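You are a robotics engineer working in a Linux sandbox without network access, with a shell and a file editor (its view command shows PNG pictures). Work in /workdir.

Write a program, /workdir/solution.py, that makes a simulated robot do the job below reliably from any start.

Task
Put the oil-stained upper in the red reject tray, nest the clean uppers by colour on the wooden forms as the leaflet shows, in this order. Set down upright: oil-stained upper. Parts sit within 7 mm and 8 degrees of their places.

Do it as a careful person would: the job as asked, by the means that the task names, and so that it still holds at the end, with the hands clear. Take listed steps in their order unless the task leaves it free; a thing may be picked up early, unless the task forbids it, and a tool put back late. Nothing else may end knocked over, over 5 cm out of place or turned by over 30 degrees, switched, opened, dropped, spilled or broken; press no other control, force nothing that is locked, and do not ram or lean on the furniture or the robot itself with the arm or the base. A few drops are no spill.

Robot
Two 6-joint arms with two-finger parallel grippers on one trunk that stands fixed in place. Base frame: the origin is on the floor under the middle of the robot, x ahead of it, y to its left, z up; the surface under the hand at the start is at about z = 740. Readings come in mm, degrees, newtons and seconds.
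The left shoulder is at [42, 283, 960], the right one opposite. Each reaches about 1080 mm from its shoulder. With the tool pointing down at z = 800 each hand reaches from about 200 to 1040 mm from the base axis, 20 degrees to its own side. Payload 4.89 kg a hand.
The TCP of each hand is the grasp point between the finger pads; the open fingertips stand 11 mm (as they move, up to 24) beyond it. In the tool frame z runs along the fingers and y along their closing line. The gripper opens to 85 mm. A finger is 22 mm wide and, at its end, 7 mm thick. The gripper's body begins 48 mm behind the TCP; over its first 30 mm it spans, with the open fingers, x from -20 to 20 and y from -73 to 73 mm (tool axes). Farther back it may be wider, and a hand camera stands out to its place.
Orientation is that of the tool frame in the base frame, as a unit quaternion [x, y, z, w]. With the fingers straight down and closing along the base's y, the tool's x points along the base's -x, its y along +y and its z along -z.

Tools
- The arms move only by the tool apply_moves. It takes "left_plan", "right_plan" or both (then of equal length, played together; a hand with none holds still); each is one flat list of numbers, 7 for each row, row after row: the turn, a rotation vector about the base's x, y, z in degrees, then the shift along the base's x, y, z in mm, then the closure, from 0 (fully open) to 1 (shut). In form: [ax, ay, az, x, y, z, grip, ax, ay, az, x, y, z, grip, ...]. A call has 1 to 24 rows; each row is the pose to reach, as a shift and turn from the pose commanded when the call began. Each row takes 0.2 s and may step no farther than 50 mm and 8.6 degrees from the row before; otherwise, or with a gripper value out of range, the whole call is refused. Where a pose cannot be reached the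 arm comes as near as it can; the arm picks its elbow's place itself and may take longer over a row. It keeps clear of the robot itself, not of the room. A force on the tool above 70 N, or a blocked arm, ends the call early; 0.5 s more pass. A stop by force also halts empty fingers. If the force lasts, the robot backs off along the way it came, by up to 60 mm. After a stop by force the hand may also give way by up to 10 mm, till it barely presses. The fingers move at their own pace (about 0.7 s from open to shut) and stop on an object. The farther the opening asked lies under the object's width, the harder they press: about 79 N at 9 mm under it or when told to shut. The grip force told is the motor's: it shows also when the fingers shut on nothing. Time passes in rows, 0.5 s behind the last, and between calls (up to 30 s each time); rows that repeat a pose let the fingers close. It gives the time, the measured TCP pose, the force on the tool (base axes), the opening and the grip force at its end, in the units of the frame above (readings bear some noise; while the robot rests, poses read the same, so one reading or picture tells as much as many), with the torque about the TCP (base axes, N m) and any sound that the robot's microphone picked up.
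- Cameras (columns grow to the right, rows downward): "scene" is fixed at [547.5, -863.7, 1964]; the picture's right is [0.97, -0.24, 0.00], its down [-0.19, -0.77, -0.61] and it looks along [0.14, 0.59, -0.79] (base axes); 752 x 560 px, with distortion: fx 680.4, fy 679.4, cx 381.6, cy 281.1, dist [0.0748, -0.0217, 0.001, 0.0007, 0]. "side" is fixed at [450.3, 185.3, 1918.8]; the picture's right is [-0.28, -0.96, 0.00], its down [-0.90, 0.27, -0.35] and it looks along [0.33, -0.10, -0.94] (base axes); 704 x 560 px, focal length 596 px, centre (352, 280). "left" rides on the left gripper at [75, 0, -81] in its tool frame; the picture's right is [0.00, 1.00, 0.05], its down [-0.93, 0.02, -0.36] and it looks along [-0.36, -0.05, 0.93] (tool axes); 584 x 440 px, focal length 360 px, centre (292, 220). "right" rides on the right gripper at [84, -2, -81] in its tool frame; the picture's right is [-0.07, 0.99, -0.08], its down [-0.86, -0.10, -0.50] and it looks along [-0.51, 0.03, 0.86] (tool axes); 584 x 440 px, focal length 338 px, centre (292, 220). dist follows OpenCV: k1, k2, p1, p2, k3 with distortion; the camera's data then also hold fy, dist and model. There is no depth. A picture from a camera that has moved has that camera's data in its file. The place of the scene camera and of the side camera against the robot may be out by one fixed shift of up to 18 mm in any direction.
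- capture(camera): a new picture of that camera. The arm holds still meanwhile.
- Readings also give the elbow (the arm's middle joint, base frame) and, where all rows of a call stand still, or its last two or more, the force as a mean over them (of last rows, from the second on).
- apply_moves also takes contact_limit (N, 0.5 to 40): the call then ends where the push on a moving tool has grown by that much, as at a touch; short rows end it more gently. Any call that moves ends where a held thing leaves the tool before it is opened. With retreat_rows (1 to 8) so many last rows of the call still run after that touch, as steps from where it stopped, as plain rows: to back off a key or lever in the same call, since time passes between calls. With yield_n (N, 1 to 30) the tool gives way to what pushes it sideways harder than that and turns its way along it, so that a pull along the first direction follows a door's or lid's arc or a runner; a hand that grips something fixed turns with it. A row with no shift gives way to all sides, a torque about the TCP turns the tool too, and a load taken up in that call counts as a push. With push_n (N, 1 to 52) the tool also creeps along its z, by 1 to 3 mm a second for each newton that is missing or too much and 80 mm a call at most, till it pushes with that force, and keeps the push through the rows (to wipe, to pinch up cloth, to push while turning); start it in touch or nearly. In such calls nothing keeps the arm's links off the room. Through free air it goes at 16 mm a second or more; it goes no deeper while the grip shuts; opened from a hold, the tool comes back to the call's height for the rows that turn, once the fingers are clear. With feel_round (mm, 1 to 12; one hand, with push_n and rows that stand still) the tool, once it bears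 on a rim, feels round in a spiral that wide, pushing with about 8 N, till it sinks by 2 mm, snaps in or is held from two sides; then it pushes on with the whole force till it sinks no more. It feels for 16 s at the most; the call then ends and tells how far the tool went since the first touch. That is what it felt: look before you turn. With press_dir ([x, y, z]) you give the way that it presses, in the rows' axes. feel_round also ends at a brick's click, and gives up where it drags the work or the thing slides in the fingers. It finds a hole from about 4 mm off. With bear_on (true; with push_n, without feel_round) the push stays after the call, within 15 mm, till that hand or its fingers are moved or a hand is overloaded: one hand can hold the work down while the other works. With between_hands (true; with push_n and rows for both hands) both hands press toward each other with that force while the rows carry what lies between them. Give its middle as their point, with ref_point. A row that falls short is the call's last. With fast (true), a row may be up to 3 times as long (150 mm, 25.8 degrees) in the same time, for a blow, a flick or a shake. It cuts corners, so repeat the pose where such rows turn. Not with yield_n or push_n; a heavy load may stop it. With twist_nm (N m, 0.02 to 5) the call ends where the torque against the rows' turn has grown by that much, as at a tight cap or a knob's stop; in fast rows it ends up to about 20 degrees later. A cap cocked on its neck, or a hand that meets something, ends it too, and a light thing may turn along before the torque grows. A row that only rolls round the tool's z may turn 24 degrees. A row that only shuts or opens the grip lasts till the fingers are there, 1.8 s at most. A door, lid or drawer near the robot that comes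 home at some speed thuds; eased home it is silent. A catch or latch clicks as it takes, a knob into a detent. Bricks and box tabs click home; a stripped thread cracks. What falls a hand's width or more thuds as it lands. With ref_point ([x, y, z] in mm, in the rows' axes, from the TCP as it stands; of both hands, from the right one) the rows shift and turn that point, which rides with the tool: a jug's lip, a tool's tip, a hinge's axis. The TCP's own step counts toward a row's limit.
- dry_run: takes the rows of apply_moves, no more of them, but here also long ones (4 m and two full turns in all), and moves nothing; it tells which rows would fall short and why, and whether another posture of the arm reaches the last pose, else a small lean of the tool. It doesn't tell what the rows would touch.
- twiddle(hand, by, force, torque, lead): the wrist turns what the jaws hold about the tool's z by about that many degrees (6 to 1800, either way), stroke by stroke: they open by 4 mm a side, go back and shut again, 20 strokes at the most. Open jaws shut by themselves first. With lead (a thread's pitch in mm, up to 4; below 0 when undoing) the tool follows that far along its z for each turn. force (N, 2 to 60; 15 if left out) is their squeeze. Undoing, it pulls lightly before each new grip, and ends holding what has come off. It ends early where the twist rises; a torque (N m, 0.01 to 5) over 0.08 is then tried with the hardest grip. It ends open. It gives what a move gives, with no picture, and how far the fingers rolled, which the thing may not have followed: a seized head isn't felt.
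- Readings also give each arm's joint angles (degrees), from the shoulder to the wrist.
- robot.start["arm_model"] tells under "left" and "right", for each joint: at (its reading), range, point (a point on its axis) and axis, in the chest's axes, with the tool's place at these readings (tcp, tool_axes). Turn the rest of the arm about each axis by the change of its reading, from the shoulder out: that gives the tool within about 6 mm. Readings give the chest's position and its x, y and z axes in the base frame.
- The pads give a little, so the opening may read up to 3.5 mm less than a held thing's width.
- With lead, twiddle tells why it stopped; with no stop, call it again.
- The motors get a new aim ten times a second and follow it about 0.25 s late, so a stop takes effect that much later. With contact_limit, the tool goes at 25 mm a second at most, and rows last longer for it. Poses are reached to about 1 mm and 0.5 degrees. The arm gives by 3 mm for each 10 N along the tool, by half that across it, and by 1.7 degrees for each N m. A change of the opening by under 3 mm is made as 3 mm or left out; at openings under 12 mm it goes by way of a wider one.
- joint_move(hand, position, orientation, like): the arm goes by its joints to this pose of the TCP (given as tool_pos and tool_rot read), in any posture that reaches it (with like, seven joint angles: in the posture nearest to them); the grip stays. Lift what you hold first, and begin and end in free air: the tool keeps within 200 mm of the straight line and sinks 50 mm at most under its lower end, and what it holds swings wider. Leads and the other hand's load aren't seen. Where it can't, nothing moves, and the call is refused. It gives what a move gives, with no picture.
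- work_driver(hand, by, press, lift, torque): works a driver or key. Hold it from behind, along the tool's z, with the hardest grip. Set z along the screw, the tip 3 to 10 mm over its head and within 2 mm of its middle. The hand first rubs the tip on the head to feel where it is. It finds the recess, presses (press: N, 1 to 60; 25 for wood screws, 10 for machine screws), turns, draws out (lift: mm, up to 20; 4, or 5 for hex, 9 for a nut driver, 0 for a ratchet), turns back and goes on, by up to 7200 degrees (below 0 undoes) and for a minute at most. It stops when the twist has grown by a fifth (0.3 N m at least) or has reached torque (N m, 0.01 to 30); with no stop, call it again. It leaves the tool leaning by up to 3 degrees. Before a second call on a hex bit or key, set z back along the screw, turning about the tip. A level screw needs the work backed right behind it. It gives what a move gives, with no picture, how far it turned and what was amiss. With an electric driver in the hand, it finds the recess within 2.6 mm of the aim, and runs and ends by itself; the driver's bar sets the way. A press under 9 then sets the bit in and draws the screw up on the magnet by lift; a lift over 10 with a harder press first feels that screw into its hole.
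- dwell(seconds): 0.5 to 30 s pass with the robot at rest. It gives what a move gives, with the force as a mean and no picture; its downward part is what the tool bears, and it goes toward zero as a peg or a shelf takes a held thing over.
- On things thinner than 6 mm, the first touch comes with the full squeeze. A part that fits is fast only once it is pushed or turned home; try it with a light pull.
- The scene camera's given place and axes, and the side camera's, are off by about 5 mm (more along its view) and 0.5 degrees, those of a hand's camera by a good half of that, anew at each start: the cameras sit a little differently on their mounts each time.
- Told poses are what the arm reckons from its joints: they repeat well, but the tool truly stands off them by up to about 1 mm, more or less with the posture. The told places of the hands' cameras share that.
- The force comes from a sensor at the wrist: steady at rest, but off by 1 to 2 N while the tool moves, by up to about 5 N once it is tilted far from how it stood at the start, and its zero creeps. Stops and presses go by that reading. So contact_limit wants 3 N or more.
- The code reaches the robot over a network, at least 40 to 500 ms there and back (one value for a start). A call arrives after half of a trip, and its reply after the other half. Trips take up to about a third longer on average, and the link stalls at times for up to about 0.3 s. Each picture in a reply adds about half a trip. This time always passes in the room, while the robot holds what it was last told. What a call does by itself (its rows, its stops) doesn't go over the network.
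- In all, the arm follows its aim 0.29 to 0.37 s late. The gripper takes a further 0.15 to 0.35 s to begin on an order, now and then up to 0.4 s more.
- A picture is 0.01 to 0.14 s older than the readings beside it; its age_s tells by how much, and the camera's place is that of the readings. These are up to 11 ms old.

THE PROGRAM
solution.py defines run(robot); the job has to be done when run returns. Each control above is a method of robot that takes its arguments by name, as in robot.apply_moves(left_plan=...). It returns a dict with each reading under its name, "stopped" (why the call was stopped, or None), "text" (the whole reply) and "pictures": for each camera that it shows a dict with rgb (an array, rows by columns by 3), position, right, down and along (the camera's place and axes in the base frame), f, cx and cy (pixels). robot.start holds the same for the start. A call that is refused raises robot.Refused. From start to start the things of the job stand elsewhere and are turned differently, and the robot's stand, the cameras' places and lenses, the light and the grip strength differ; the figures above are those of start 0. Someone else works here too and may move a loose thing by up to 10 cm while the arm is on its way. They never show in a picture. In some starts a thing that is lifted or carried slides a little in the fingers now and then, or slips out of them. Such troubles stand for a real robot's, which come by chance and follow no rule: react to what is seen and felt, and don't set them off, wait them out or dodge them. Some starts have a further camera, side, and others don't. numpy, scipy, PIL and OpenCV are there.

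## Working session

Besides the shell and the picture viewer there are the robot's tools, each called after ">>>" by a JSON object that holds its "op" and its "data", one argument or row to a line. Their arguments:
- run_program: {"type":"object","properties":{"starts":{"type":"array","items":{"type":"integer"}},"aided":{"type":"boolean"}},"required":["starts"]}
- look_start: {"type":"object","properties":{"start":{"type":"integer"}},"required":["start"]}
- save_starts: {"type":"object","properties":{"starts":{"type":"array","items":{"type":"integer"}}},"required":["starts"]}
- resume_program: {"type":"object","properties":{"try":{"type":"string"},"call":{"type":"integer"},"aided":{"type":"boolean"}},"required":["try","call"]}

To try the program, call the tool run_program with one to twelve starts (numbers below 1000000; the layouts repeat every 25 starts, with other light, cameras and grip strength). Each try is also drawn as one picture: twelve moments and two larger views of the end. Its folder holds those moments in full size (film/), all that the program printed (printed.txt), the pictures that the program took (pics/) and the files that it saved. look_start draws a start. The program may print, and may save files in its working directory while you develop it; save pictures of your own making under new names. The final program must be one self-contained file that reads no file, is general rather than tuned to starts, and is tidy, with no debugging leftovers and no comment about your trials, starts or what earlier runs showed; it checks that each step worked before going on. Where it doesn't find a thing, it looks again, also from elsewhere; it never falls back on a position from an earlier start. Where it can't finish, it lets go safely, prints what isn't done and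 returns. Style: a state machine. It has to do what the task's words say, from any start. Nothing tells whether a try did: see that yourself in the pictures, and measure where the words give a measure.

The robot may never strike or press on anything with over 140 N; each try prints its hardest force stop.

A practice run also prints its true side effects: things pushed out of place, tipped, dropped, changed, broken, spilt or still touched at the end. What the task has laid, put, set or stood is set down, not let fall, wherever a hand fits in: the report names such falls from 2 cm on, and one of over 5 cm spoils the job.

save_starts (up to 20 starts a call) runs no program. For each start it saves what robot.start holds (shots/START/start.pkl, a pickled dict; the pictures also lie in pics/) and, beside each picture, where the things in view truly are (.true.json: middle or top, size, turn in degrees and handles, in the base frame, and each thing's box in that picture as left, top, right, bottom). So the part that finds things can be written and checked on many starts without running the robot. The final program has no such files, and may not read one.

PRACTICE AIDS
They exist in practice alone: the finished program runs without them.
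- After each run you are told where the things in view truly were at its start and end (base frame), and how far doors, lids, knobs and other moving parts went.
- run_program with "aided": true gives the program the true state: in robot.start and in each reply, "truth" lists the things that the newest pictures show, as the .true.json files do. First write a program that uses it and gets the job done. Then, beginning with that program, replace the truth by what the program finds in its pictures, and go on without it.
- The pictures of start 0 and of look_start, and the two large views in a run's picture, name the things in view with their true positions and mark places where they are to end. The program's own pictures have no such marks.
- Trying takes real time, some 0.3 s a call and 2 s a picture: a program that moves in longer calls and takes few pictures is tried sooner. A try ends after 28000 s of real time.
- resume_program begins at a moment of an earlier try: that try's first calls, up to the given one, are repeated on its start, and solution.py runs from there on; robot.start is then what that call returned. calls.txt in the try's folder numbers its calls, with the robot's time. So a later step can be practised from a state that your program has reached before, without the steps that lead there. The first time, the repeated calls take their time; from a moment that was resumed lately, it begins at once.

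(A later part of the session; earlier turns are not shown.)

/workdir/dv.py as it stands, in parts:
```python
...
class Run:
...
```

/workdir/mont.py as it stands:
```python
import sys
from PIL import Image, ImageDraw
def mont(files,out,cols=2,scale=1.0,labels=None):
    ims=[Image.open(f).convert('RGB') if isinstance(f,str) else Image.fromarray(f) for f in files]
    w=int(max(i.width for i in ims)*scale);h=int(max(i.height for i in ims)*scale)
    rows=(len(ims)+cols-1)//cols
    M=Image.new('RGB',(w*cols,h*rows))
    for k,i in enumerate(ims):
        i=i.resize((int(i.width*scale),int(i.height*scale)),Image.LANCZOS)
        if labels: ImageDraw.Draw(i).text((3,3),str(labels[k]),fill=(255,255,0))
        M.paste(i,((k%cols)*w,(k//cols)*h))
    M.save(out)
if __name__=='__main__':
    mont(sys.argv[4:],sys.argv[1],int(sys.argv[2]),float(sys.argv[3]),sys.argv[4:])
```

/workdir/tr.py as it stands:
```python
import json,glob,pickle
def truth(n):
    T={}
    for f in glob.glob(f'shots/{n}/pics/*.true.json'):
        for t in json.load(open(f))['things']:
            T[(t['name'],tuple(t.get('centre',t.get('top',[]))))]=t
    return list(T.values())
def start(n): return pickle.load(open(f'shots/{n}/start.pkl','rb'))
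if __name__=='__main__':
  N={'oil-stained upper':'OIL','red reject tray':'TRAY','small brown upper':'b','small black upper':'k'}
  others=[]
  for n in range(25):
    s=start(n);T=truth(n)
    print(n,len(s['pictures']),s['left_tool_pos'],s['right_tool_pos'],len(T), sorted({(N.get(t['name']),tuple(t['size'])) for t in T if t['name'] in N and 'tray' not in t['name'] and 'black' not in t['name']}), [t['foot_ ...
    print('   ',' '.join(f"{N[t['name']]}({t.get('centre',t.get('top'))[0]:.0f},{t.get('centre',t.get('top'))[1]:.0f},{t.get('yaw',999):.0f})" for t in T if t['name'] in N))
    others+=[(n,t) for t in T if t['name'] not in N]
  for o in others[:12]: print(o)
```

```bash
cd /workdir && cat src/d_fit.py src/e_find.py src/h_arms.py
```

```text
# ------------------------------------------------------------------------------------------------
# Fitting shapes to the edges in pictures
# ------------------------------------------------------------------------------------------------

@dataclass
class Edges:
    """Where the edges in one picture lie against the outline of one thing."""
    gaps: np.ndarray        # from the outline out to the edge, in pixels or from close by in mm; NaN for none
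    by_thing: np.ndarray    # the outline's change with the thing's shift, turn and scale
    by_mount: np.ndarray    # the same with the camera's shift and turn

    def weights(self, reach):
        return np.nan_to_num(1 / (1 + (self.gaps / (0.3 * reach)) ** 2))


def outline(thing, picture, hidden):
    """The visible points of a thing's outline, and the outward directions there in the picture."""
    parts = OUTLINES[thing.kind]
    contours = cv2.findContours(thing.silhouette(picture, parts), cv2.RETR_EXTERNAL, cv2.CHAIN_APPROX_NONE)[0]
    contour = max(contours, key=len, default=np.zeros((0, 1, 2)))[:, 0].astype(float)
    if len(contour) < 40:
        return np.zeros((0, 3)), np.zeros((0, 2))
    along = ndimage.gaussian_filter1d(contour, 3.0, axis=0, mode="wrap", order=1)
    along /= np.linalg.norm(along, axis=1, keepdims=True) + 1e-9
    step = max(3, len(contour) // 130)
    contour, along = contour[::step], along[::step]
    normals = along[:, ::-1] * (-1, 1)
    visible = picture.sees(contour + 4 * normals, hidden) & picture.sees(contour - 2 * normals, hidden)
    contour, along, normals = contour[visible], along[visible], normals[visible]
    points = thing.place(np.vstack(parts))
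    pixels = picture.project(points)
    near = cKDTree(pixels).query(contour, 10)[1]
    offsets = pixels[near] - contour[:, None]
    outward = np.einsum("nkd,nd->nk", offsets, normals) - 0.15 * np.abs(np.einsum("nkd,nd->nk", offsets, along))
    return points[near[np.arange(len(near)), outward.argmax(1)]], normals


def unlikeness(colours, kind):
    """A level that is low for the colours of a kind of thing and high for its surroundings."""
    red, green, blue = np.moveaxis(colours, -1, 0)
    return {"black": np.maximum(red, blue), "brown": np.maximum(blue, 1.6 * red - 2.6 * green),
            "tray": blue, "board": red}[kind]


def find_edges(thing, picture, hidden, reach):
    """Looks as far as reach to both sides of the outline for the step from thing to background."""
    points, normals = outline(thing, picture, hidden)
    if len(points) < 6:
        return None
    pixels = picture.project(points)
    steps = np.arange(-reach - 2, reach + 2.1, 0.5)
    zoom = max(1.0, picture.focal[0] / picture.camera.local(points)[:, 2].mean())
    lines = pixels[:, None] + zoom * steps[:, None] * normals[:, None]
    levels = unlikeness(picture.read(picture.colour, lines, outside=np.nan), thing.kind)
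    rises = np.nan_to_num((levels[:, 6:] - levels[:, :-6]) * (levels[:, :-6] < 0.55))
    rises = ndimage.gaussian_filter1d(rises, 1.0, axis=1) * picture.sees(lines[:, 3:-3], hidden)
    steps = steps[3:-3]
    best = (np.minimum(rises, 0.4) + 0.3 * rises - 0.12 * np.abs(steps) / reach).argmax(1)
    best = np.clip(best, 1, len(steps) - 2)
    before, peak, after = (rises[np.arange(len(best)), best + i] for i in (-1, 0, 1))
    gaps = steps[best] + np.clip(0.25 * (after - before) / np.maximum(2 * peak - before - after, 1e-4), -0.5, 0.5)
    gaps[(peak < 0.12) | (np.abs(gaps) > reach)] = np.nan
    slopes = np.stack([((picture.project(points + 0.1 * axis) - pixels) * normals).sum(1) * 10 / zoom
                       for axis in np.eye(3)], 1)
    arms, camera = points - thing.pose.pos, picture.camera
    by_thing = np.column_stack([slopes, np.radians(np.cross(arms, slopes)), (slopes * arms).sum(1) / thing.scale])
    by_mount = -np.hstack([slopes @ camera.rot, np.radians(np.cross(points - camera.pos, slopes)) @ camera.rot])
    return Edges(gaps, by_thing, by_mount)


def hidden_by(picture, things):
    mask = picture.silhouette([thing.place(part) for thing in things for part in BODIES[thing.kind]])
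    return (grow(mask, 2) | picture.fingers).astype(np.float32)


def nudge(thing, change):
    thing.pose = Pose(thing.pose.pos + change[:3], turn(change[3:6], 1.0) @ thing.pose.rot)
    thing.scale += change[6]


@dataclass
class Match:
    """How well a fitted outline lies on edges: the share that does, of so many points in view."""
    share: float
    points: int


STANDING = (300, 300, 0.01, 0.01, 0.01, 300, 1e-5)
WIDE, NEAR, CLOSE = (16, 16, 12, 8, 8, 5, 3), (8, 8, 5, 3), (4, 3)


def fit(thing, pictures, masks, freedom=STANDING, reaches=WIDE):
    """Moves a thing onto its edges. freedom tells how far its shift, turn and scale may be off."""
    stiffness = np.diag(1 / np.square(np.asarray(freedom, float)))
    moved, found = np.zeros(7), []
    for reach in reaches:
        found = [find_edges(thing, picture, mask, reach) for picture, mask in zip(pictures, masks)]
        found = [edges for edges in found if edges]
        matrix, pull = stiffness + np.diag([0.05] * 6 + [500]), -stiffness @ moved
        for edges in found:
            weighted = 0.25 * edges.by_thing.T * edges.weights(reach)
            matrix, pull = matrix + weighted @ edges.by_thing, pull + weighted @ np.nan_to_num(edges.gaps)
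        change = np.linalg.solve(matrix, pull)
        nudge(thing, change)
        moved += change
    gaps = np.concatenate([np.abs(edges.gaps) for edges in found] + [[]])
    return Match(float(np.mean(gaps < 2.0)) if len(gaps) else 0.0, len(gaps))


def calibrate(things, pictures, mounts):
    """Fits all standing things at once, with the table's height and the cameras' mounts.

    The board and the clean uppers share one size. Returns the table's height.
    """
    count = 14 + 4 * len(things)
    for reach in (8, 6, 4, 3, 3):
        matrix = np.diag([1e-3, 1.0] + [1 / 3.0 ** 2] * 3 + [1 / 0.3 ** 2] * 3 + [1 / 3.0 ** 2] * 3
                         + [1 / 0.3 ** 2] * 3 + [0.01, 0.01, 0.01, 100.0] * len(things))
        pull = np.zeros(count)
        pull[2:14] = -np.diag(matrix)[2:14] * np.concatenate([mounts[hand] for hand in HANDS])
        columns = []
        for index, thing in enumerate(things):
            own = 14 + 4 * index
            shared = thing.kind != "tray" and not thing.stained
            columns.append([own, own + 1, 0, own + 2, 1 if shared else own + 3])
        for picture in pictures:
            masks = [grow(thing.silhouette(picture), 2) for thing in things]
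            cover = np.sum(masks, axis=0) + picture.fingers
            first = 2 + 6 * HANDS.index(picture.hand)
            for thing, mask, own in zip(things, masks, columns):
                edges = mask.any() and find_edges(thing, picture, (cover > mask).astype(np.float32), reach)
                if edges:
                    rows = np.hstack([edges.by_thing[:, [0, 1, 2, 5, 6]], edges.by_mount])
                    weighted, where = 0.1 * rows.T * edges.weights(reach), own + list(range(first, first + 6))
                    matrix[np.ix_(where, where)] += weighted @ rows
                    pull[where] += weighted @ np.nan_to_num(edges.gaps)
        change = np.linalg.solve(matrix, pull)
        for thing, own in zip(things, columns):
            nudge(thing, np.insert(change[own], 3, (0, 0)))
        for index, hand in enumerate(HANDS):
            mounts[hand] += change[2 + 6 * index:8 + 6 * index]
        for picture in pictures:
            picture.update_camera()
    return things[0].pose.pos[2]


# ------------------------------------------------------------------------------------------------
# Finding things anywhere on the table
# ------------------------------------------------------------------------------------------------

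CELL = 6.0
GRID = np.stack(np.meshgrid(np.arange(270, 1320, CELL), np.arange(-900, 840, CELL), indexing="ij"), -1)


def cell_of(points):
    index = np.round((np.asarray(points)[..., :2] - GRID[0, 0]) / CELL).astype(int)
    return tuple(np.moveaxis(np.clip(index, 0, np.array(GRID.shape[:2]) - 1), -1, 0))


def lattice(xs, ys, step=5.0):
    axes = [np.linspace(low, high, 1 + int(round((high - low) / step))) for low, high in (xs, ys)]
    return np.stack(np.meshgrid(*axes), -1).reshape(-1, 2)


def votes(pictures, colours, points):
    """For each point, in how many pictures it is in view and in how many it has one of the colours."""
    views, hits = np.zeros((2,) + points.shape[:-1], np.float32)
    for picture in pictures:
        pixels = picture.project(points)
        seen = picture.sees(pixels)
        views += seen
        hits += seen * picture.read(np.any([picture.layer(name) for name in colours], axis=0), pixels)
    return views, hits


def level(height):
    return np.dstack([GRID, np.full(GRID.shape[:2], height)])


def colour_share(pictures, colours, points):
    views, hits = votes(pictures, colours, points)
    return hits / np.maximum(views, 1)


def filled(pictures, colours, points):
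    """Near 1 where every picture shows one of the colours, so that no view passes through."""
    views, hits = votes(pictures, colours, points)
    return np.where(views > 0, 0.2 ** (views - hits), 0.2).astype(np.float32)


def footprint(pose, xs, ys):
    local = pose.local(level(pose.pos[2]))
    return (local[..., 0] > xs[0]) & (local[..., 0] < xs[1]) & (local[..., 1] > ys[0]) & (local[..., 1] < ys[1])


def template_scores(probes, yaws):
    """The score of a template at every yaw and cell; a probe is a map, points on it and a weight."""
    scores = np.zeros((len(yaws),) + GRID.shape[:2], np.float32)
    for image, points, weight in probes:
        size = int(np.linalg.norm(points, axis=1).max() / CELL) + 1
        for score, yaw in zip(scores, yaws):
            kernel = np.zeros((2 * size + 1,) * 2, np.float32)
            cells = np.round(points @ turn_z(yaw)[:2, :2].T / CELL).astype(int) + size
            np.add.at(kernel, tuple(cells.T), weight / len(points))
            score += cv2.filter2D(image, -1, kernel, borderType=cv2.BORDER_CONSTANT)
    return scores


def best_pose(probes, yaws, table, least, region=True):
    scores = template_scores(probes, yaws) * region
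    yaw, row, column = np.unravel_index(scores.argmax(), scores.shape)
    log('score', scores.max())
    return Pose.flat(*GRID[row, column], table, yaws[yaw]) if scores.max() > least else None


def find_board(pictures, table):
    dark, warm = (colour_share(pictures, [name], level(table + BOARD_TOP)) for name in ("dark", "warm"))
    pad = lattice((-50, 86), (-104, -12))
    probes = [(dark, pad[np.hypot((pad[:, 0] - 3) / 60, (pad[:, 1] + 59) / 40) > 1], 1.0),
              (dark, lattice((-90, 90), (0, 112)), -0.5),
              (warm, lattice((-92, 92), (0, 114)), 1.0),
              (warm, lattice((-30, 35), (-78, -38)), 0.5),
              (warm + dark, np.vstack([lattice((x, x + 12), (-110, 110)) for x in (-120, 108)]), -0.7)]
    pose = best_pose(probes, np.arange(-180, 180, 4), table, 1.3)
    return pose and Thing("board", pose, NOMINAL_SCALE)


def find_forms(pictures, board):
    """The two forms by colour. Their heels point to the lettered end of the board."""
    ends = [np.insert(lattice((x - 10, x + 10), (-95, -22), 2.0), 2, BOARD_TOP, axis=1) for x in (-74, 74)]
    letters = [colour_share(pictures, ["table"], board.place(end)).mean() for end in ends]
    toes = 1 if letters[0] > letters[1] else -1
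    return {colour: Thing("form", Pose(board.place((toes * SEAT_AHEAD, side, BOARD_TOP)),
                                       turn_z(board.pose.yaw + 90 * (1 - toes))), board.scale)
            for colour, side in PAD_CENTRES.items()}


def find_tray(pictures, table):
    red = colour_share(pictures, ["red"], level(table + TRAY_HEIGHT / 2))
    probes = [(red, lattice((-108, 108), (-66, 66)), 1.0), (red, rectangle(TRAY_HALF + 16, 0)[:, :2], -1.0)]
    pose = best_pose(probes, np.arange(-90, 90, 4), table, 0.5)
    return pose and Thing("tray", pose, 1.0)


def find_leaflet(pictures, table, board):
    """The leaflet's stand behind the board, found by the two rows of dark figures on its sheet."""
    probes = []
    for slope, figures, gaps in ((68, (142, 45, -45, -125, -160), (185, 94, 0, -90, -192)),
                                 (190, (142, 45, -45, -140), (188, 94, 0, -93, -188))):
        x, _, z = slope * LEAFLET_SLOPE
        printed = filled(pictures, ["dark", "warm"], level(table + z))
        probes += [(printed, np.vstack([lattice((x - 6, x + 6), (y - 12, y + 12)) for y in figures]), 1.0),
                   (printed, np.vstack([lattice((x - 20, x + 20), (y - 3, y + 3)) for y in gaps]), -1.0)]
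    yaw = (board.pose.yaw + 90) % 180 - 90
    behind = footprint(Pose(board.pose.pos, turn_z(yaw)), (100, 350), (-200, 200))
    return best_pose(probes, [yaw], table, 0.4, behind)


def colour_of(pose, scale, pictures):
    vamp = pose.apply(scale * upper_skin(np.arange(16, 60, 6)[:, None], np.arange(-180, 180, 15)))
    return max(("black", "dark"), ("brown", "warm"), key=lambda pair: votes(pictures, pair[1:], vamp)[1].sum())[0]


def upper_candidates(pictures, table, scale, region):
    """Places in the region where something shaped like a standing upper is, each with likely yaws."""
    angles, probes = np.arange(-180, 180, 10), []
    for height in (12, 30, 50, 72):
        image = filled(pictures, ["dark", "warm"], level(table + scale * height))
        ring = scale * upper_skin(height, angles)[:, :2]
        middle = ring.mean(0)
        outward = (ring - middle) / np.linalg.norm(ring - middle, axis=1, keepdims=True)
        probes += [(image, np.vstack([middle + share * (ring - middle) for share in (0.3, 0.6, 0.75, 0.9)]), 0.25),
                   (image, np.vstack([ring + gap * outward for gap in (10, 16, 24)]), -0.2)]
    yaws = np.arange(-180, 180, 10)
    scores = template_scores(probes, yaws)
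    best, found = scores.max(0) * region, []
    while best.max() > 0.3 and len(found) < 20:
        row, column = np.unravel_index(best.argmax(), best.shape)
        log('cand', GRID[row, column], best.max())
        near = scores[:, max(row - 3, 0):row + 4, max(column - 3, 0):column + 4].max(axis=(1, 2))
        peaks = np.flatnonzero(near == ndimage.maximum_filter1d(near, 7, mode="wrap"))
        found.append([Pose.flat(*GRID[row, column], table, yaws[i]) for i in peaks[np.argsort(-near[peaks])][:3]])
        best[np.linalg.norm(found[-1][0].local(level(table))[..., :2] / (105, 80), axis=-1) < 1] = 0
    return found


def find_uppers(pictures, table, scale, region, others, least_share):
    """The standing uppers in a region of the table that are not among the others."""
    candidates = upper_candidates(pictures, table, scale, region)
    uppers = [Thing(colour_of(poses[0], scale, pictures), poses[0], scale) for poses in candidates]
    for upper, poses in zip(list(uppers), candidates):
        uppers.remove(upper)
        views = [picture for picture in pictures if upper.silhouette(picture).any()]
        masks = [hidden_by(picture, uppers + others) for picture in views]
        trials = [Thing(upper.kind, pose, scale) for pose in poses]
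        matches = [fit(trial, views, masks, STANDING[:2] + (2.0,) + STANDING[3:6] + (0.02,)) for trial in trials]
        match, trial = max(zip(matches, trials), key=lambda pair: pair[0].share)
        log(upper.kind, trial.pose.pos, round(trial.pose.yaw), [(round(m.share, 2), m.points) for m in matches])
        if match.share > least_share and match.points > 40:
            uppers.append(replace(trial, pose=Pose.flat(*trial.pose.pos[:2], table, trial.pose.yaw), scale=scale))
    return uppers


def stain_share(upper, pictures, others):
    """The share of an upper's plain leather that looks soaked, and the share of it that was in view."""
    heights, angles = np.meshgrid(np.arange(14.0, 45, 2), np.arange(-180.0, 180, 4))
    plain = (heights < 29) | (np.abs(angles) < 45)
    heights, angles = heights[plain], angles[plain]
    skin = upper_skin(heights, angles)
    normals = np.cross(upper_skin(heights, angles + 1) - skin, upper_skin(heights + 1, angles) - skin)
    normals = normals / np.linalg.norm(normals, axis=1, keepdims=True) @ upper.pose.rot.T
    points, views, soaked = upper.place(skin), np.zeros(len(skin)), np.zeros(len(skin))
    for picture in pictures:
        rays, pixels = picture.camera.pos - points, picture.project(points)
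        facing = (rays * normals).sum(1) > 0.3 * np.linalg.norm(rays, axis=1)
        neck = picture.silhouette([upper.place(part) for part in WHOLE_UPPER[7:]])
        nearer = [thing for thing in others
                  if picture.camera.distance(thing.pose) < picture.camera.distance(upper.pose) + 40]
        seen = facing & picture.sees(pixels, np.maximum(hidden_by(picture, nearer), grow(neck, 2)))
        if seen.sum() > 60:
            colours = picture.read(picture.colour, pixels)
            warmth = colours[:, 0] - colours[:, 2]
            views += seen
            soaked += seen & (warmth < 0.45 * np.percentile(warmth[seen], 70)) & (colours[:, 2] < 0.5)
    return np.mean(soaked > 0.6 * views), np.mean(views > 0)


# ------------------------------------------------------------------------------------------------
# Moving the arms
# ------------------------------------------------------------------------------------------------

FULLY_OPEN = 85.3
SQUEEZE = 7.5       # how far the opening asked lies under the width of what is held


class Arms:
    def __init__(self, robot):
        self.robot, self.reading = robot, robot.start
        self.closure = dict.fromkeys(HANDS, 0.0)
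        self.mounts = {hand: np.zeros(6) for hand in HANDS}

    def tool(self, hand):
        return Pose(np.array(self.reading[f"{hand}_tool_pos"], float),
                    Rotation.from_quat(self.reading[f"{hand}_tool_rot"]).as_matrix())

    def opening(self, hand):
        return self.reading[f"{hand}_grip_width"]

    def look(self, hand):
        data = self.robot.capture(camera=hand)["pictures"][hand]
        return Picture(data, hand, self.tool(hand), self.opening(hand), self.mounts[hand])

    def play(self, hand, poses, **guards):
        """Sends one call's rows; tells whether they ran to their end."""
        base = self.tool(hand)
        rows = [[*Rotation.from_matrix(pose.rot @ base.rot.T).as_rotvec(degrees=True), *(pose.pos - base.pos),
                 self.closure[hand]] for pose in poses]
        self.reading = self.robot.apply_moves(**{f"{hand}_plan": np.ravel(rows).tolist()}, **guards)
        return not self.reading["stopped"]

    def follow(self, hand, poses, **guards):
        """Moves through the poses; tells whether the hand got to the last one."""
        for first in range(0, len(poses), 22):
            chunk = poses[first:first + 22]
            if not self.play(hand, rows_between(self.tool(hand), chunk[0]) + chunk[1:], **guards):
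                return False
            tool = self.tool(hand)
            if tool.distance(chunk[-1]) > 5 or angle_between(tool.rot, chunk[-1].rot) > 3:
                return False
        return True

    def go(self, hand, pose, **guards):
        return self.follow(hand, rows_between(self.tool(hand), pose), **guards)

    def open_to(self, hand, opening):
        self.closure[hand] = float(np.clip(1 - opening / FULLY_OPEN, 0, 1))
        self.play(hand, [self.tool(hand)] * 3)

    def squeeze(self, hand):
        """Closes the fingers step by step until they hold a neck, firmly but not hard."""
        asked = 44.0
        for _ in range(4):
            self.open_to(hand, asked)
            if abs(self.opening(hand) - SQUEEZE - asked) < 3:
                break
            asked = self.opening(hand) - SQUEEZE

    def holds(self, hand):
        return self.opening(hand) > 25 and self.reading[f"{hand}_finger_force"] > 4
```

```bash
cd /workdir; cat build.py rec.py dv.py ev.py sl.py ed.py; ls; ls runs | tail -30
```

```text
import sys,glob,re
s=''.join(open(f).read() for f in sorted(glob.glob('/workdir/src/*.py')))
if sys.argv[1]=='final':
    s=''.join(l for l in s.splitlines(True) if not re.match(r'\s*(log\(|if DEBUG)',l))
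else:
    s+=''.join('\n\n'+open(f).read() for f in sys.argv[2:])+open('/workdir/rec.py').read()
compile(s,'solution.py','exec');open('/workdir/solution.py','w').write(s);print(len(s.splitlines()),'lines')


# ---- development only: records every call ----
import pickle as _pickle, time as _time, traceback as _tb
DEBUG = True
np.set_printoptions(linewidth=200, suppress=True, precision=2)
def log(*a):
    with open('log.txt', 'a') as f: print(*a, file=f)
def fmt(p): return '%s %s' % (p.pos.round(1), Rotation.from_matrix(p.rot).as_rotvec(degrees=True).round(1))
def describe(t):
    if t is None: return log('   no plan')
    g = t.grasp.tool; h = round(heading(g)); lean = round(np.degrees(np.arcsin((turn_z(-h) @ g.rot[:, 2])[0])))
    log('   plan', t.upper.home, t.upper.pose.pos.round(), round(t.upper.pose.yaw), round(t.upper.pose.tilt), t.hand, h, lean, '->', t.place, t.target.pos.round(), round(t.target.yaw))
SNAPS = []
def _plain(x):
    if isinstance(x, Pose): return ('Pose', x.pos.copy(), x.rot.copy())
    if isinstance(x, Thing): return ('Thing', x.kind, _plain(x.pose), x.scale, x.stained)
    if isinstance(x, list): return [_plain(v) for v in x]
    if isinstance(x, dict): return {k: _plain(v) for k, v in x.items()}
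    return x
def snapshot(job):
    import sys
    t = job.transfer
    SNAPS.append(dict(n=len(REC.calls) - 1, state=sys._getframe(1).f_code.co_name, scene=job.scene and _plain(vars(job.scene)), load=_plain(job.load), trouble=job.trouble,
                      mounts={h: m.copy() for h, m in job.arms.mounts.items()}, transfer=t and dict(upper=_plain(t.upper), hand=t.hand, grasp=_plain(t.grasp.tool), target=_plain(t.target), place=t.place)))
class _Rec:
    def __init__(s, robot):
        s.r = robot; s.start = robot.start; s.Refused = robot.Refused; s.calls = [('start', {}, s._strip(robot.start))]; s.jpg = {}
    @staticmethod
    def _strip(r):
        r = dict(r); r['pictures'] = {k: {a: b for a, b in v.items() if a != 'rgb'} for k, v in r.get('pictures', {}).items()}; return r
    def __getattr__(s, name):
        def call(**kw):
            r = getattr(s.r, name)(**kw); s.calls.append((name, kw, s._strip(r)))
            if name == 'capture': s.jpg[len(s.calls) - 1] = cv2.imencode('.jpg', np.asarray(r['pictures'][kw['camera']]['rgb'])[..., ::-1], [cv2.IMWRITE_JPEG_QUALITY, 97, cv2.IMWRITE_JPEG_SAMPLING_FACTOR, cv2.IMWRITE_JPEG_SAMPLING_FACTOR_444])[1]
            if r.get('stopped') and 'as much as was asked' not in r['stopped']: log('   #%d stopped:' % (len(s.calls) - 1), r['stopped'][:110])
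            return r
        return call
_run = run
def run(robot):
    global REC
    REC = _Rec(robot); t0 = _time.time()
    try: _run(REC)
    except BaseException: log(_tb.format_exc()); raise
    finally:
        log('real %.0f s, cpu %.0f s, calls %d, pictures %d' % (_time.time() - t0, _time.process_time(), len(REC.calls), len(REC.jpg)))
        _pickle.dump(dict(calls=REC.calls, jpg=REC.jpg, snaps=SNAPS), open('rec.pkl', 'wb'))
import glob,pickle,numpy as np,cv2,json
from mont import mont
DEBUG=False
for f in sorted(glob.glob('/workdir/src/*.py')): exec(compile(open(f).read(),f,'exec'),globals())
import tr
def load(n,run='012'):
    P=pickle.load(open(f'runs/{run}_start{n}/pics.pkl','rb'));mounts={h:np.zeros(6) for h in HANDS};out=[]
    for p in P:
        h=p['cam']
        if h in HANDS:
            r=p['read'];out.append(Picture(p['pic'],h,Pose(np.array(r[h+'_tool_pos']),Rotation.from_quat(r[h+'_tool_rot']).as_matrix()),r[h+'_grip_width'],mounts[h]));out[-1].rgb=p['pic']['rgb'];out[-1].tag=p['tag'];out[-1].truth=p['truth']
    return out
SETS=[100,101,102,103,104,105,106,107,108,109,110,121]
def true_things(T):
    out=[]
    for t in T:
        if 'upper' in t['name']:
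            out.append(Thing('black' if 'black' in t['name'] else 'brown',Pose.flat(*t['centre'][:2],t['foot_top_z'][0],t['yaw']),t['size'][0]/149,'oil' in t['name']))
    return out
def draw(p,things,rgb=None):
    im=np.array(p.rgb if rgb is None else rgb).copy()
    for t in things:
        for parts,col in((BODIES[t.kind],(0,200,255)),(OUTLINES.get(t.kind),(255,0,255) if t.stained else (0,255,0))):
            cv2.drawContours(im,cv2.findContours(t.silhouette(p,parts),cv2.RETR_EXTERNAL,cv2.CHAIN_APPROX_NONE)[0],-1,col,1)
    return im
np.set_printoptions(linewidth=200,suppress=True,precision=2)
def loadcal(n):
    c=pickle.load(open('/tmp/cal.pkl','rb'))[n];P=load(n)
    for p in P:p.mount[:]=c['M'][p.hand];p.update_camera()
    return P,c['z'],[Thing(k,Pose.flat(*p,y),s,st) for k,p,y,s,st in c['U']],Pose.flat(*c['b'][0],c['b'][1])
import os
from PIL import Image
def log(*a):
    if VERB: print('  ',*a)
VERB=False
def calls(d): return pickle.load(open(f'{d}/calls.pkl','rb'))
def pngs(d): return sorted((f for f in glob.glob(f'{d}/pics/*.png') if int(os.path.basename(f).split('_')[0])>0),key=lambda f:int(os.path.basename(f).split('_')[0]))
def load2(d,mounts=None):
    mounts=mounts or {h:np.zeros(6) for h in HANDS};out=[];F=pngs(d)
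    for i,(name,kw,r) in enumerate(calls(d)):
        if 'left_tool_pos' in r: rd=r
        if name=='capture' and kw['camera'] in HANDS:
            h=kw['camera'];data=dict(r['pictures'][h]);data['rgb']=np.array(Image.open(F[len(out)]).convert('RGB'))
            p=Picture(data,h,Pose(np.array(rd[h+'_tool_pos']),Rotation.from_quat(rd[h+'_tool_rot']).as_matrix()),rd[h+'_grip_width'],mounts[h]);p.rgb=data['rgb'];p.n=i;out.append(p)
    return out,mounts
NEW=[111,112,113,114,115,116,117,118,119,120,122,123]
def anyload(n):
    if n in NEW:return load2(f'runs/013_start{n}')
    P=load(n);return P,{'left':P[0].mount,'right':P[5].mount}
def _un(x):
    if isinstance(x,tuple) and x and isinstance(x[0],str) and x[0]=='Pose': return Pose(x[1],x[2])
    if isinstance(x,tuple) and x and isinstance(x[0],str) and x[0]=='Thing': return Thing(x[1],_un(x[2]),x[3],x[4])
    if isinstance(x,list): return [_un(v) for v in x]
    if isinstance(x,dict): return {k:_un(v) for k,v in x.items()}
    return x
def fmt(p): return '%s %s' % (p.pos.round(1), Rotation.from_matrix(p.rot).as_rotvec(degrees=True).round(1))
class Run:
    def __init__(s,name):
        s.d=name if os.path.isdir(str(name)) else sorted(glob.glob(f'/workdir/runs/*_start{name}'))[-1]
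        r=pickle.load(open(s.d+'/rec.pkl','rb'));s.calls=r['calls'];s.jpg=r['jpg'];s.snaps=r['snaps']
    def snap(s,i):
        x=_un(s.snaps[i])
        if x['scene']: S=Scene(0);vars(S).update(x['scene']);x['scene']=S
        return x
    def reading(s,n):
        while 'left_tool_pos' not in s.calls[n][2]: n-=1
        return s.calls[n][2]
    def tool(s,n,h):
        rd=s.reading(n);return Pose(np.array(rd[h+'_tool_pos']),Rotation.from_quat(rd[h+'_tool_rot']).as_matrix())
    def pic(s,n,mounts=None):
        mounts=mounts or s.snaps[0]['mounts'];name,kw,r=s.calls[n];h=kw['camera'];data=dict(r['pictures'][h]);data['rgb']=cv2.imdecode(s.jpg[n],1)[...,::-1].copy()
        p=Picture(data,h,s.tool(n,h),s.reading(n)[h+'_grip_width'],mounts[h]);p.rgb=data['rgb'];p.n=n;p.truth=r.get('truth');return p
    def pics(s,a,b,mounts=None): return [s.pic(n,mounts) for n in s.jpg if a<=n<=b]
from dv import *
import sys
def truths(R,a=0,b=10**9):
    return [(n,c[2]['truth']) for n,c in enumerate(R.calls) if a<=n<=b and c[0] in('capture','start') and c[2].get('truth')]
if __name__=='__main__':
  for d in sorted(glob.glob(f'runs/{sys.argv[1]}*')):
    R=Run(d);L=open(d+'/log.txt').read();S=R.snap(-1)['scene']
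    print(d[5:],L.splitlines()[-1],'| setbacks:',[l.split('SETBACK ')[1].split('[')[0].strip() for l in L.splitlines() if 'SETBACK' in l])
    for c,f in S.forms.items():
        for n,T in truths(R)[::-1]:
            U=[t for t in T if 'upper' in t['name'] and np.hypot(*(f.pose.pos-t['centre'])[:2])<40]
            if U: print('   ',c,n,' | '.join('%s y%d t%s'%(f.pose.local(t['centre']).round().astype(int),wrap(t['yaw']-f.pose.yaw),t['tilt']) for t in sorted(U,key=lambda t:t['centre'][2])));break
from ev import *
E=[]
for d in sorted(sum((glob.glob(f'runs/{a}*') for a in sys.argv[1:]),[])):
    R=Run(d)
    for i in [i for i,x in enumerate(R.snaps) if x['state']=='carry']:
        x=R.snap(i);t=x['transfer'];n=x['n'];h=t['hand'];L=x['load'];pose=R.tool(n,h)@L.pose;c=pose.apply(48.6*L.scale*UP)
        T=[u for u in R.calls[n][2].get('truth') or [] if 'upper' in u['name']]
        if not T: continue
        u=min(T,key=lambda u:np.linalg.norm(c-u['centre']));e=(u['centre']-c)@pose.rot
        m=n
        while R.reading(m-1)[h+'_grip_width']<70:m-=1
        dw=R.reading(n)[h+'_grip_width']-R.reading(m)[h+'_grip_width'];g=t['grasp'];hd=round(heading(g));lean=round(np.degrees(np.arcsin((turn_z(-hd)@g.rot[:,2])[0])))
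        row=[*e,wrap(u['yaw']-pose.yaw),u['tilt']-pose.tilt,dw]
        if L.stained or np.abs(e).max()>2.6 or abs(row[3])>2 or abs(row[4])>2 or abs(dw)>.5: print(d[5:],n,L.home,hd,lean,np.round(row,1))
        else:E.append(row)
print(len(E),np.mean(E,0),np.std(E,0))
def sub(f,a,b):
    f='/workdir/src/'+f;s=open(f).read();assert s.count(a)==1,(f,a,s.count(a));open(f,'w').write(s.replace(a,b))
def between(f,a,b,new):
    f='/workdir/src/'+f;s=open(f).read();assert s.count(a)==1,(f,a,s.count(a));i=s.index(a);j=len(s) if b is None else s.index(b,i+1);open(f,'w').write(s[:i]+new+s[j:])
build.py
devlib.py
dv.py
e1.py
e2.py
e3.py
e4.py
e5.py
e6.py
ed.py
ev.py
fitshape.py
fitshape2.py
kin.py
mont.py
pics
rec.py
runs
sc
shape.pkl
shots
sl.py
solution.py
src
start0
t1.py
t10.py
t2.py
t3.py
t4.py
t5.py
t6.py
t7.py
t8.py
t9.py
tr.py
w.py
x0.py
x1.py
x2.py
x3.py
013_start113
013_start114
013_start115
013_start116
013_start117
013_start118
013_start119
013_start120
013_start122
013_start123
014_start0
014_start121
015_start109
015_start121
015_start126
015_start25
016_start126
017_start126
018_start0
018_start1
018_start26
018_start50
019_start0
020_start50
021_start1
021_start126
021_start202
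021_start203
021_start25
021_start50
```

```bash
cd /workdir && ls runs/021_start50 && cat runs/021_start50/log.txt | head -120 && python ev.py 021 && python -c "
from dv import *
R=Run(50)
for n,c in list(enumerate(R.calls))[::-1]:
    if c[0]=='capture':
        for t in c[2]['truth']: print(t)
        break
"
```

```text
calls.txt
film
film.png
log.txt
pics
printed.txt
rec.pkl
solution.py
   0.0 #0 survey
score 2.221904
score 0.93472
cand [ 708. -300.] 0.8937718
cand [612. 492.] 0.88033754
cand [624. -96.] 0.8745626
cand [612. 324.] 0.8598508
cand [894. 444.] 0.8393815
cand [624. 150.] 0.81396747
cand [ 888. -138.] 0.8023499
cand [1050. -216.] 0.7834662
cand [828. 570.] 0.7769896
cand [840. 216.] 0.773703
cand [ 864. -654.] 0.560554
cand [282. 192.] 0.55571365
cand [ 960. -576.] 0.44635585
cand [ 936. -732.] 0.4212738
cand [1044.  -66.] 0.39408454
cand [288. 282.] 0.36023465
black [ 707.3  -302.43  740.43] 170 [(0.98, 584), (0.6, 558)]
black [613.   489.61 737.25] 74 [(1.0, 383), (0.76, 390)]
brown [623.62 -94.86 738.76] -126 [(0.98, 398), (0.52, 409)]
black [614.97 322.02 738.38] -175 [(0.99, 462), (0.63, 440)]
black [896.   442.89 738.05] 8 [(0.99, 380)]
brown [626.97 151.35 738.42] 104 [(0.98, 418), (0.53, 418)]
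brown [ 885.32 -136.07  739.07] 8 [(0.98, 436)]
brown [1052.19 -219.67  740.79] -168 [(0.96, 315), (0.66, 295)]
brown [837.6  576.16 738.02] 148 [(0.96, 403), (0.45, 371)]
brown [843.71 219.53 738.72] -178 [(0.97, 475), (0.58, 426)]
brown [ 867.6  -643.95  739.64] -52 [(0.27, 268), (0.24, 273)]
black [264.39 192.36 740.01] -166 [(0.07, 76)]
brown [ 981.61 -586.13  739.8 ] -4 [(0.17, 323), (0.15, 356)]
brown [ 937.26 -730.51  739.72] 179 [(0.24, 286), (0.12, 316)]
brown [1047.33  -71.73  743.79] 172 [(0.15, 328)]
black [288. 282. 740.] 100 [(0.0, 98)]
score 1.3426763
board Match(share=0.8569364161849711, points=692) [0.86, 0.86, 0.86]
stains [0.  0.  0.  0.  0.  0.1]
refresh black [ 707. -303.  741.] Match(share=0.9880952380952381, points=588)
refresh black [613. 489. 741.] Match(share=0.989501312335958, points=381)
refresh brown [624. -96. 741.] Match(share=0.9776674937965261, points=403)
refresh black [616. 321. 741.] Match(share=0.9913419913419913, points=462)
refresh black [896. 442. 741.] Match(share=0.9973190348525469, points=373)
refresh brown [628. 150. 741.] Match(share=0.9859154929577465, points=426)
refresh brown [ 885. -137.  741.] Match(share=0.984375, points=448)
refresh brown [1053. -221.  741.] Match(share=0.9558359621451105, points=317)
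refresh brown [837. 575. 741.] Match(share=0.9628712871287128, points=404)
refresh brown [844. 219. 741.] Match(share=0.9564315352697096, points=482)
cand [294. 234.] 0.5566199
cand [ 864. -660.] 0.5540419
cand [1080. -732.] 0.4828051
cand [ 996. -600.] 0.46057346
cand [ 942. -732.] 0.41910887
cand [1044.  -84.] 0.40534073
cand [ 894. -576.] 0.32023525
cand [786. 528.] 0.31582338
black [291.85 232.52 741.2 ] 85 [(0.05, 127), (0.03, 124)]
brown [ 868.59 -650.45  740.64] -38 [(0.31, 205), (0.17, 194)]
brown [1088.4  -734.49  741.57] 18 [(0.14, 87), (0.08, 116)]
brown [1019.67 -594.51  741.05] -42 [(0.16, 200), (0.25, 199), (0.19, 187)]
brown [ 933.72 -732.43  740.68] 177 [(0.23, 273), (0.14, 305)]
brown [1047.36  -78.63  748.81] -177 [(0.16, 318)]
brown [ 890.85 -572.45  740.48] -152 [(0.09, 354), (0.06, 268)]
brown [786.   528.   741.14] -160 [(0.0, 221)]
  47.5 #30 choose
   plan tray [1053. -221.  741.] -168 0 right 180 45 -> tray [ 884. -442.  745.] -173
  47.5 #30 approach
   sighted Match(share=0.9803921568627451, points=102) [-1.3 -1.2  0. ] -0.5
  68.9 #32 grasp
   sighted Match(share=0.96, points=100) [ 2.9 -1.8  0. ] -2.8
   width 47.6 32.7
  76.2 #36 carry
  SETBACK An upper slipped out of the fingers [1054. -220.  757.]
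  81.3 #39 search
refresh brown [ 885. -137.  741.] Match(share=0.9646464646464646, points=198)
cand [1038. -228.] 0.8152692
cand [1062.  -60.] 0.5656376
brown [1035.19 -223.78  742.45] -168 [(0.88, 328), (0.43, 297)]
brown [1055.97  -63.87  744.38] -143 [(0.18, 316), (0.1, 270)]
stains [0.   0.   0.   0.   0.   0.12]
  87.9 #45 choose
   plan tray [1035. -224.  741.] -168 0 right 180 45 -> tray [ 884. -442.  745.] -173
  87.9 #45 approach
   sighted Match(share=0.5631067961165048, points=103) [-16.6  -0.3   0. ] 1.4
  SETBACK The upper is not where it was [1035. -224.  741.]
  91.5 #47 search
refresh brown [ 885. -137.  741.] Match(share=0.9770642201834863, points=218)
refresh brown [1035. -224.  741.] Match(share=0.890625, points=320)
cand [1062.  -60.] 0.5583459
brown [1057.03  -64.49  744.47] -142 [(0.19, 304), (0.09, 266)]
  98.3 #53 choose
   plan tray [1036. -224.  741.] -167 0 right 180 45 -> tray [ 884. -442.  745.] -173
  98.3 #53 approach
   sighted Match(share=0.9607843137254902, points=102) [-2.4 -0.7  0. ] -0.3
 101.9 #55 grasp
   sighted Match(share=0.99, points=100) [ 3.6 -2.1  0. ] -3.2
   width 47.3 32.9
 109.8 #59 carry
   in hand Match(share=0.855072463768116, points=69) 42.8 [ 5.1 -1.3  0.3] [-0.3 -3.8  0.9]
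 113.9 #62 set_down
   touch [-0.2  0.3  5.4] [0.7, 1.3, -0.3] 42.8
 120.9 #65 verify
 128.7 #69 choose
   plan black [616. 321. 741.] -176 0 left 180 -15 -> black [858. -11. 753.] 15
 128.7 #69 approach
   sighted Match(share=0.993421052631579, points=152) [ 0.4 -0.1  0. ] -0.1
 137.1 #72 grasp
   sighted Match(share=0.9586206896551724, points=145) [-0.3  0.   0. ] 0.1
   width 49.6 32.9
 143.7 #75 carry
   in hand Match(share=0.963963963963964, points=111) 49.6 [-0.1  0.4  0.7] [ 0.1 -0.6 -0.6]
 151.1 #79 set_down
   touch [ 0.1 -0.4 -0.2] [-0.2, 0.1, 1.9] 49.6
 161.7 #82 verify
 172.7 #87 choose
   plan brown [844. 219. 741.] -178 0 left 180 0 -> brown [828. 100. 753.] 15
 172.7 #87 approach
   sighted Match(share=0.8560606060606061, points=132) [-0.4 -0.1  0. ] -0.1
 176.8 #89 grasp
   sighted Match(share=0.8592592592592593, points=135) [ 0.4 -0.   0. ] -0.1
021_start1 real 433 s, cpu 26 s, calls 208, pictures 67 | setbacks: []
    black 206 [ 0  1 51] y0 t0 | [-2  1 63] y0 t2 | [-3  0 75] y-1 t4 | [-3  0 89] y0 t6
    brown 206 [ 0  1 51] y1 t0 | [-1  0 63] y0 t2 | [-2  0 75] y0 t5 | [-3 -1 87] y0 t7 | [ -3  -1 100] y0 t9
021_start126 real 461 s, cpu 28 s, calls 228, pictures 74 | setbacks: ['An upper slipped out of the fingers', 'An upper slipped out of the fingers']
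    black 226 [ 1  1 52] y1 t0 | [ 0  1 64] y0 t2 | [-2  0 77] y0 t4 | [-3 -1 89] y-1 t6
    brown 226 [ 0 -1 52] y1 t0 | [-1 -1 65] y0 t1 | [-3 -1 77] y0 t4 | [-4 -2 89] y0 t6 | [ -4  -2 103] y0 t7
021_start202 real 530 s, cpu 29 s, calls 246, pictures 79 | setbacks: ['The upper is not where it was', 'An upper slipped out of the fingers']
    black 244 [ 0  0 52] y1 t0 | [-1  0 64] y0 t2 | [-3 -1 76] y0 t4 | [-3 -2 89] y-1 t6
    brown 244 [-1  0 52] y0 t0 | [-2  0 64] y0 t2 | [-3  0 76] y0 t4 | [-3  0 88] y0 t6 | [ -3  -1 101] y0 t8
021_start203 real 439 s, cpu 23 s, calls 193, pictures 64 | setbacks: []
    black 191 [ 0  1 52] y0 t0 | [-1  1 65] y0 t2 | [-2  0 77] y-1 t5 | [-2  0 89] y0 t7
    brown 191 [ 0  2 52] y0 t0 | [-1  1 65] y0 t2 | [-2  1 77] y0 t5 | [-4  1 89] y0 t7 | [ -4   1 102] y0 t9
021_start25 real 437 s, cpu 27 s, calls 195, pictures 64 | setbacks: []
    black 193 [ 1  0 48] y0 t0 | [ 0 -1 59] y0 t2 | [-1 -1 71] y-1 t4 | [-1 -2 83] y-3 t7
    brown 193 [-2  0 48] y1 t0 | [-3  0 60] y0 t1 | [-4  0 72] y0 t3 | [-5 -1 84] y0 t4 | [-4  0 96] y0 t6
021_start50 real 497 s, cpu 31 s, calls 237, pictures 78 | setbacks: ['An upper slipped out of the fingers', 'The upper is not where it was', 'An upper slipped out of the fingers']
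    black 235 [ 1  0 47] y0 t0 | [ 0 -1 59] y0 t2 | [-2 -2 70] y-1 t5 | [-2 -2 82] y-2 t7
    brown 235 [-2  1 47] y0 t0 | [-3  1 58] y0 t2 | [-4  0 69] y0 t4 | [-5  0 81] y-1 t7 | [-5  0 93] y0 t9
{'name': 'oil-stained upper', 'centre': [871.0, -443.0, 794.0], 'size': [154.0, 96.0, 101.0], 'yaw': -168.0, 'tilt': 0, 'foot_top_z': [744.0, 845.0]}
{'name': 'red reject tray', 'top': [884.0, -442.0, 744.0], 'size': [131.0, 212.0], 'yaw': 100.0}
{'name': 'small brown upper', 'centre': [824.0, 99.0, 822.0], 'size': [149.0, 94.0, 97.0], 'yaw': 14.0, 'tilt': 4, 'foot_top_z': [768.0, 877.0]}
{'name': 'small brown upper', 'centre': [826.0, 101.0, 800.0], 'size': [149.0, 94.0, 97.0], 'yaw': 15.0, 'tilt': 0, 'foot_top_z': [751.0, 848.0]}
{'name': 'small brown upper', 'centre': [823.0, 99.0, 846.0], 'size': [149.0, 94.0, 97.0], 'yaw': 14.0, 'tilt': 9, 'foot_top_z': [786.0, 906.0]}
{'name': 'small brown upper', 'centre': [825.0, 100.0, 811.0], 'size': [149.0, 94.0, 97.0], 'yaw': 14.0, 'tilt': 2, 'foot_top_z': [760.0, 863.0]}
{'name': 'small brown upper', 'centre': [823.0, 99.0, 834.0], 'size': [149.0, 94.0, 97.0], 'yaw': 13.0, 'tilt': 7, 'foot_top_z': [777.0, 891.0]}
{'name': 'small black upper', 'centre': [857.0, -13.0, 835.0], 'size': [149.0, 94.0, 97.0], 'yaw': 12.0, 'tilt': 7, 'foot_top_z': [777.0, 892.0]}
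{'name': 'small black upper', 'centre': [858.0, -12.0, 812.0], 'size': [149.0, 94.0, 97.0], 'yaw': 14.0, 'tilt': 2, 'foot_top_z': [760.0, 863.0]}
{'name': 'small black upper', 'centre': [859.0, -11.0, 800.0], 'size': [149.0, 94.0, 97.0], 'yaw': 14.0, 'tilt': 0, 'foot_top_z': [751.0, 848.0]}
{'name': 'small black upper', 'centre': [857.0, -13.0, 823.0], 'size': [149.0, 94.0, 97.0], 'yaw': 13.0, 'tilt': 5, 'foot_top_z': [768.0, 878.0]}
{'name': 'nesting leaflet', 'centre': [1088.0, 85.0, 864.0], 'size': [392.0, 180.0, 248.0], 'yaw': -75.0, 'tilt': 0, 'foot_top_z': [740.0, 988.0]}
```

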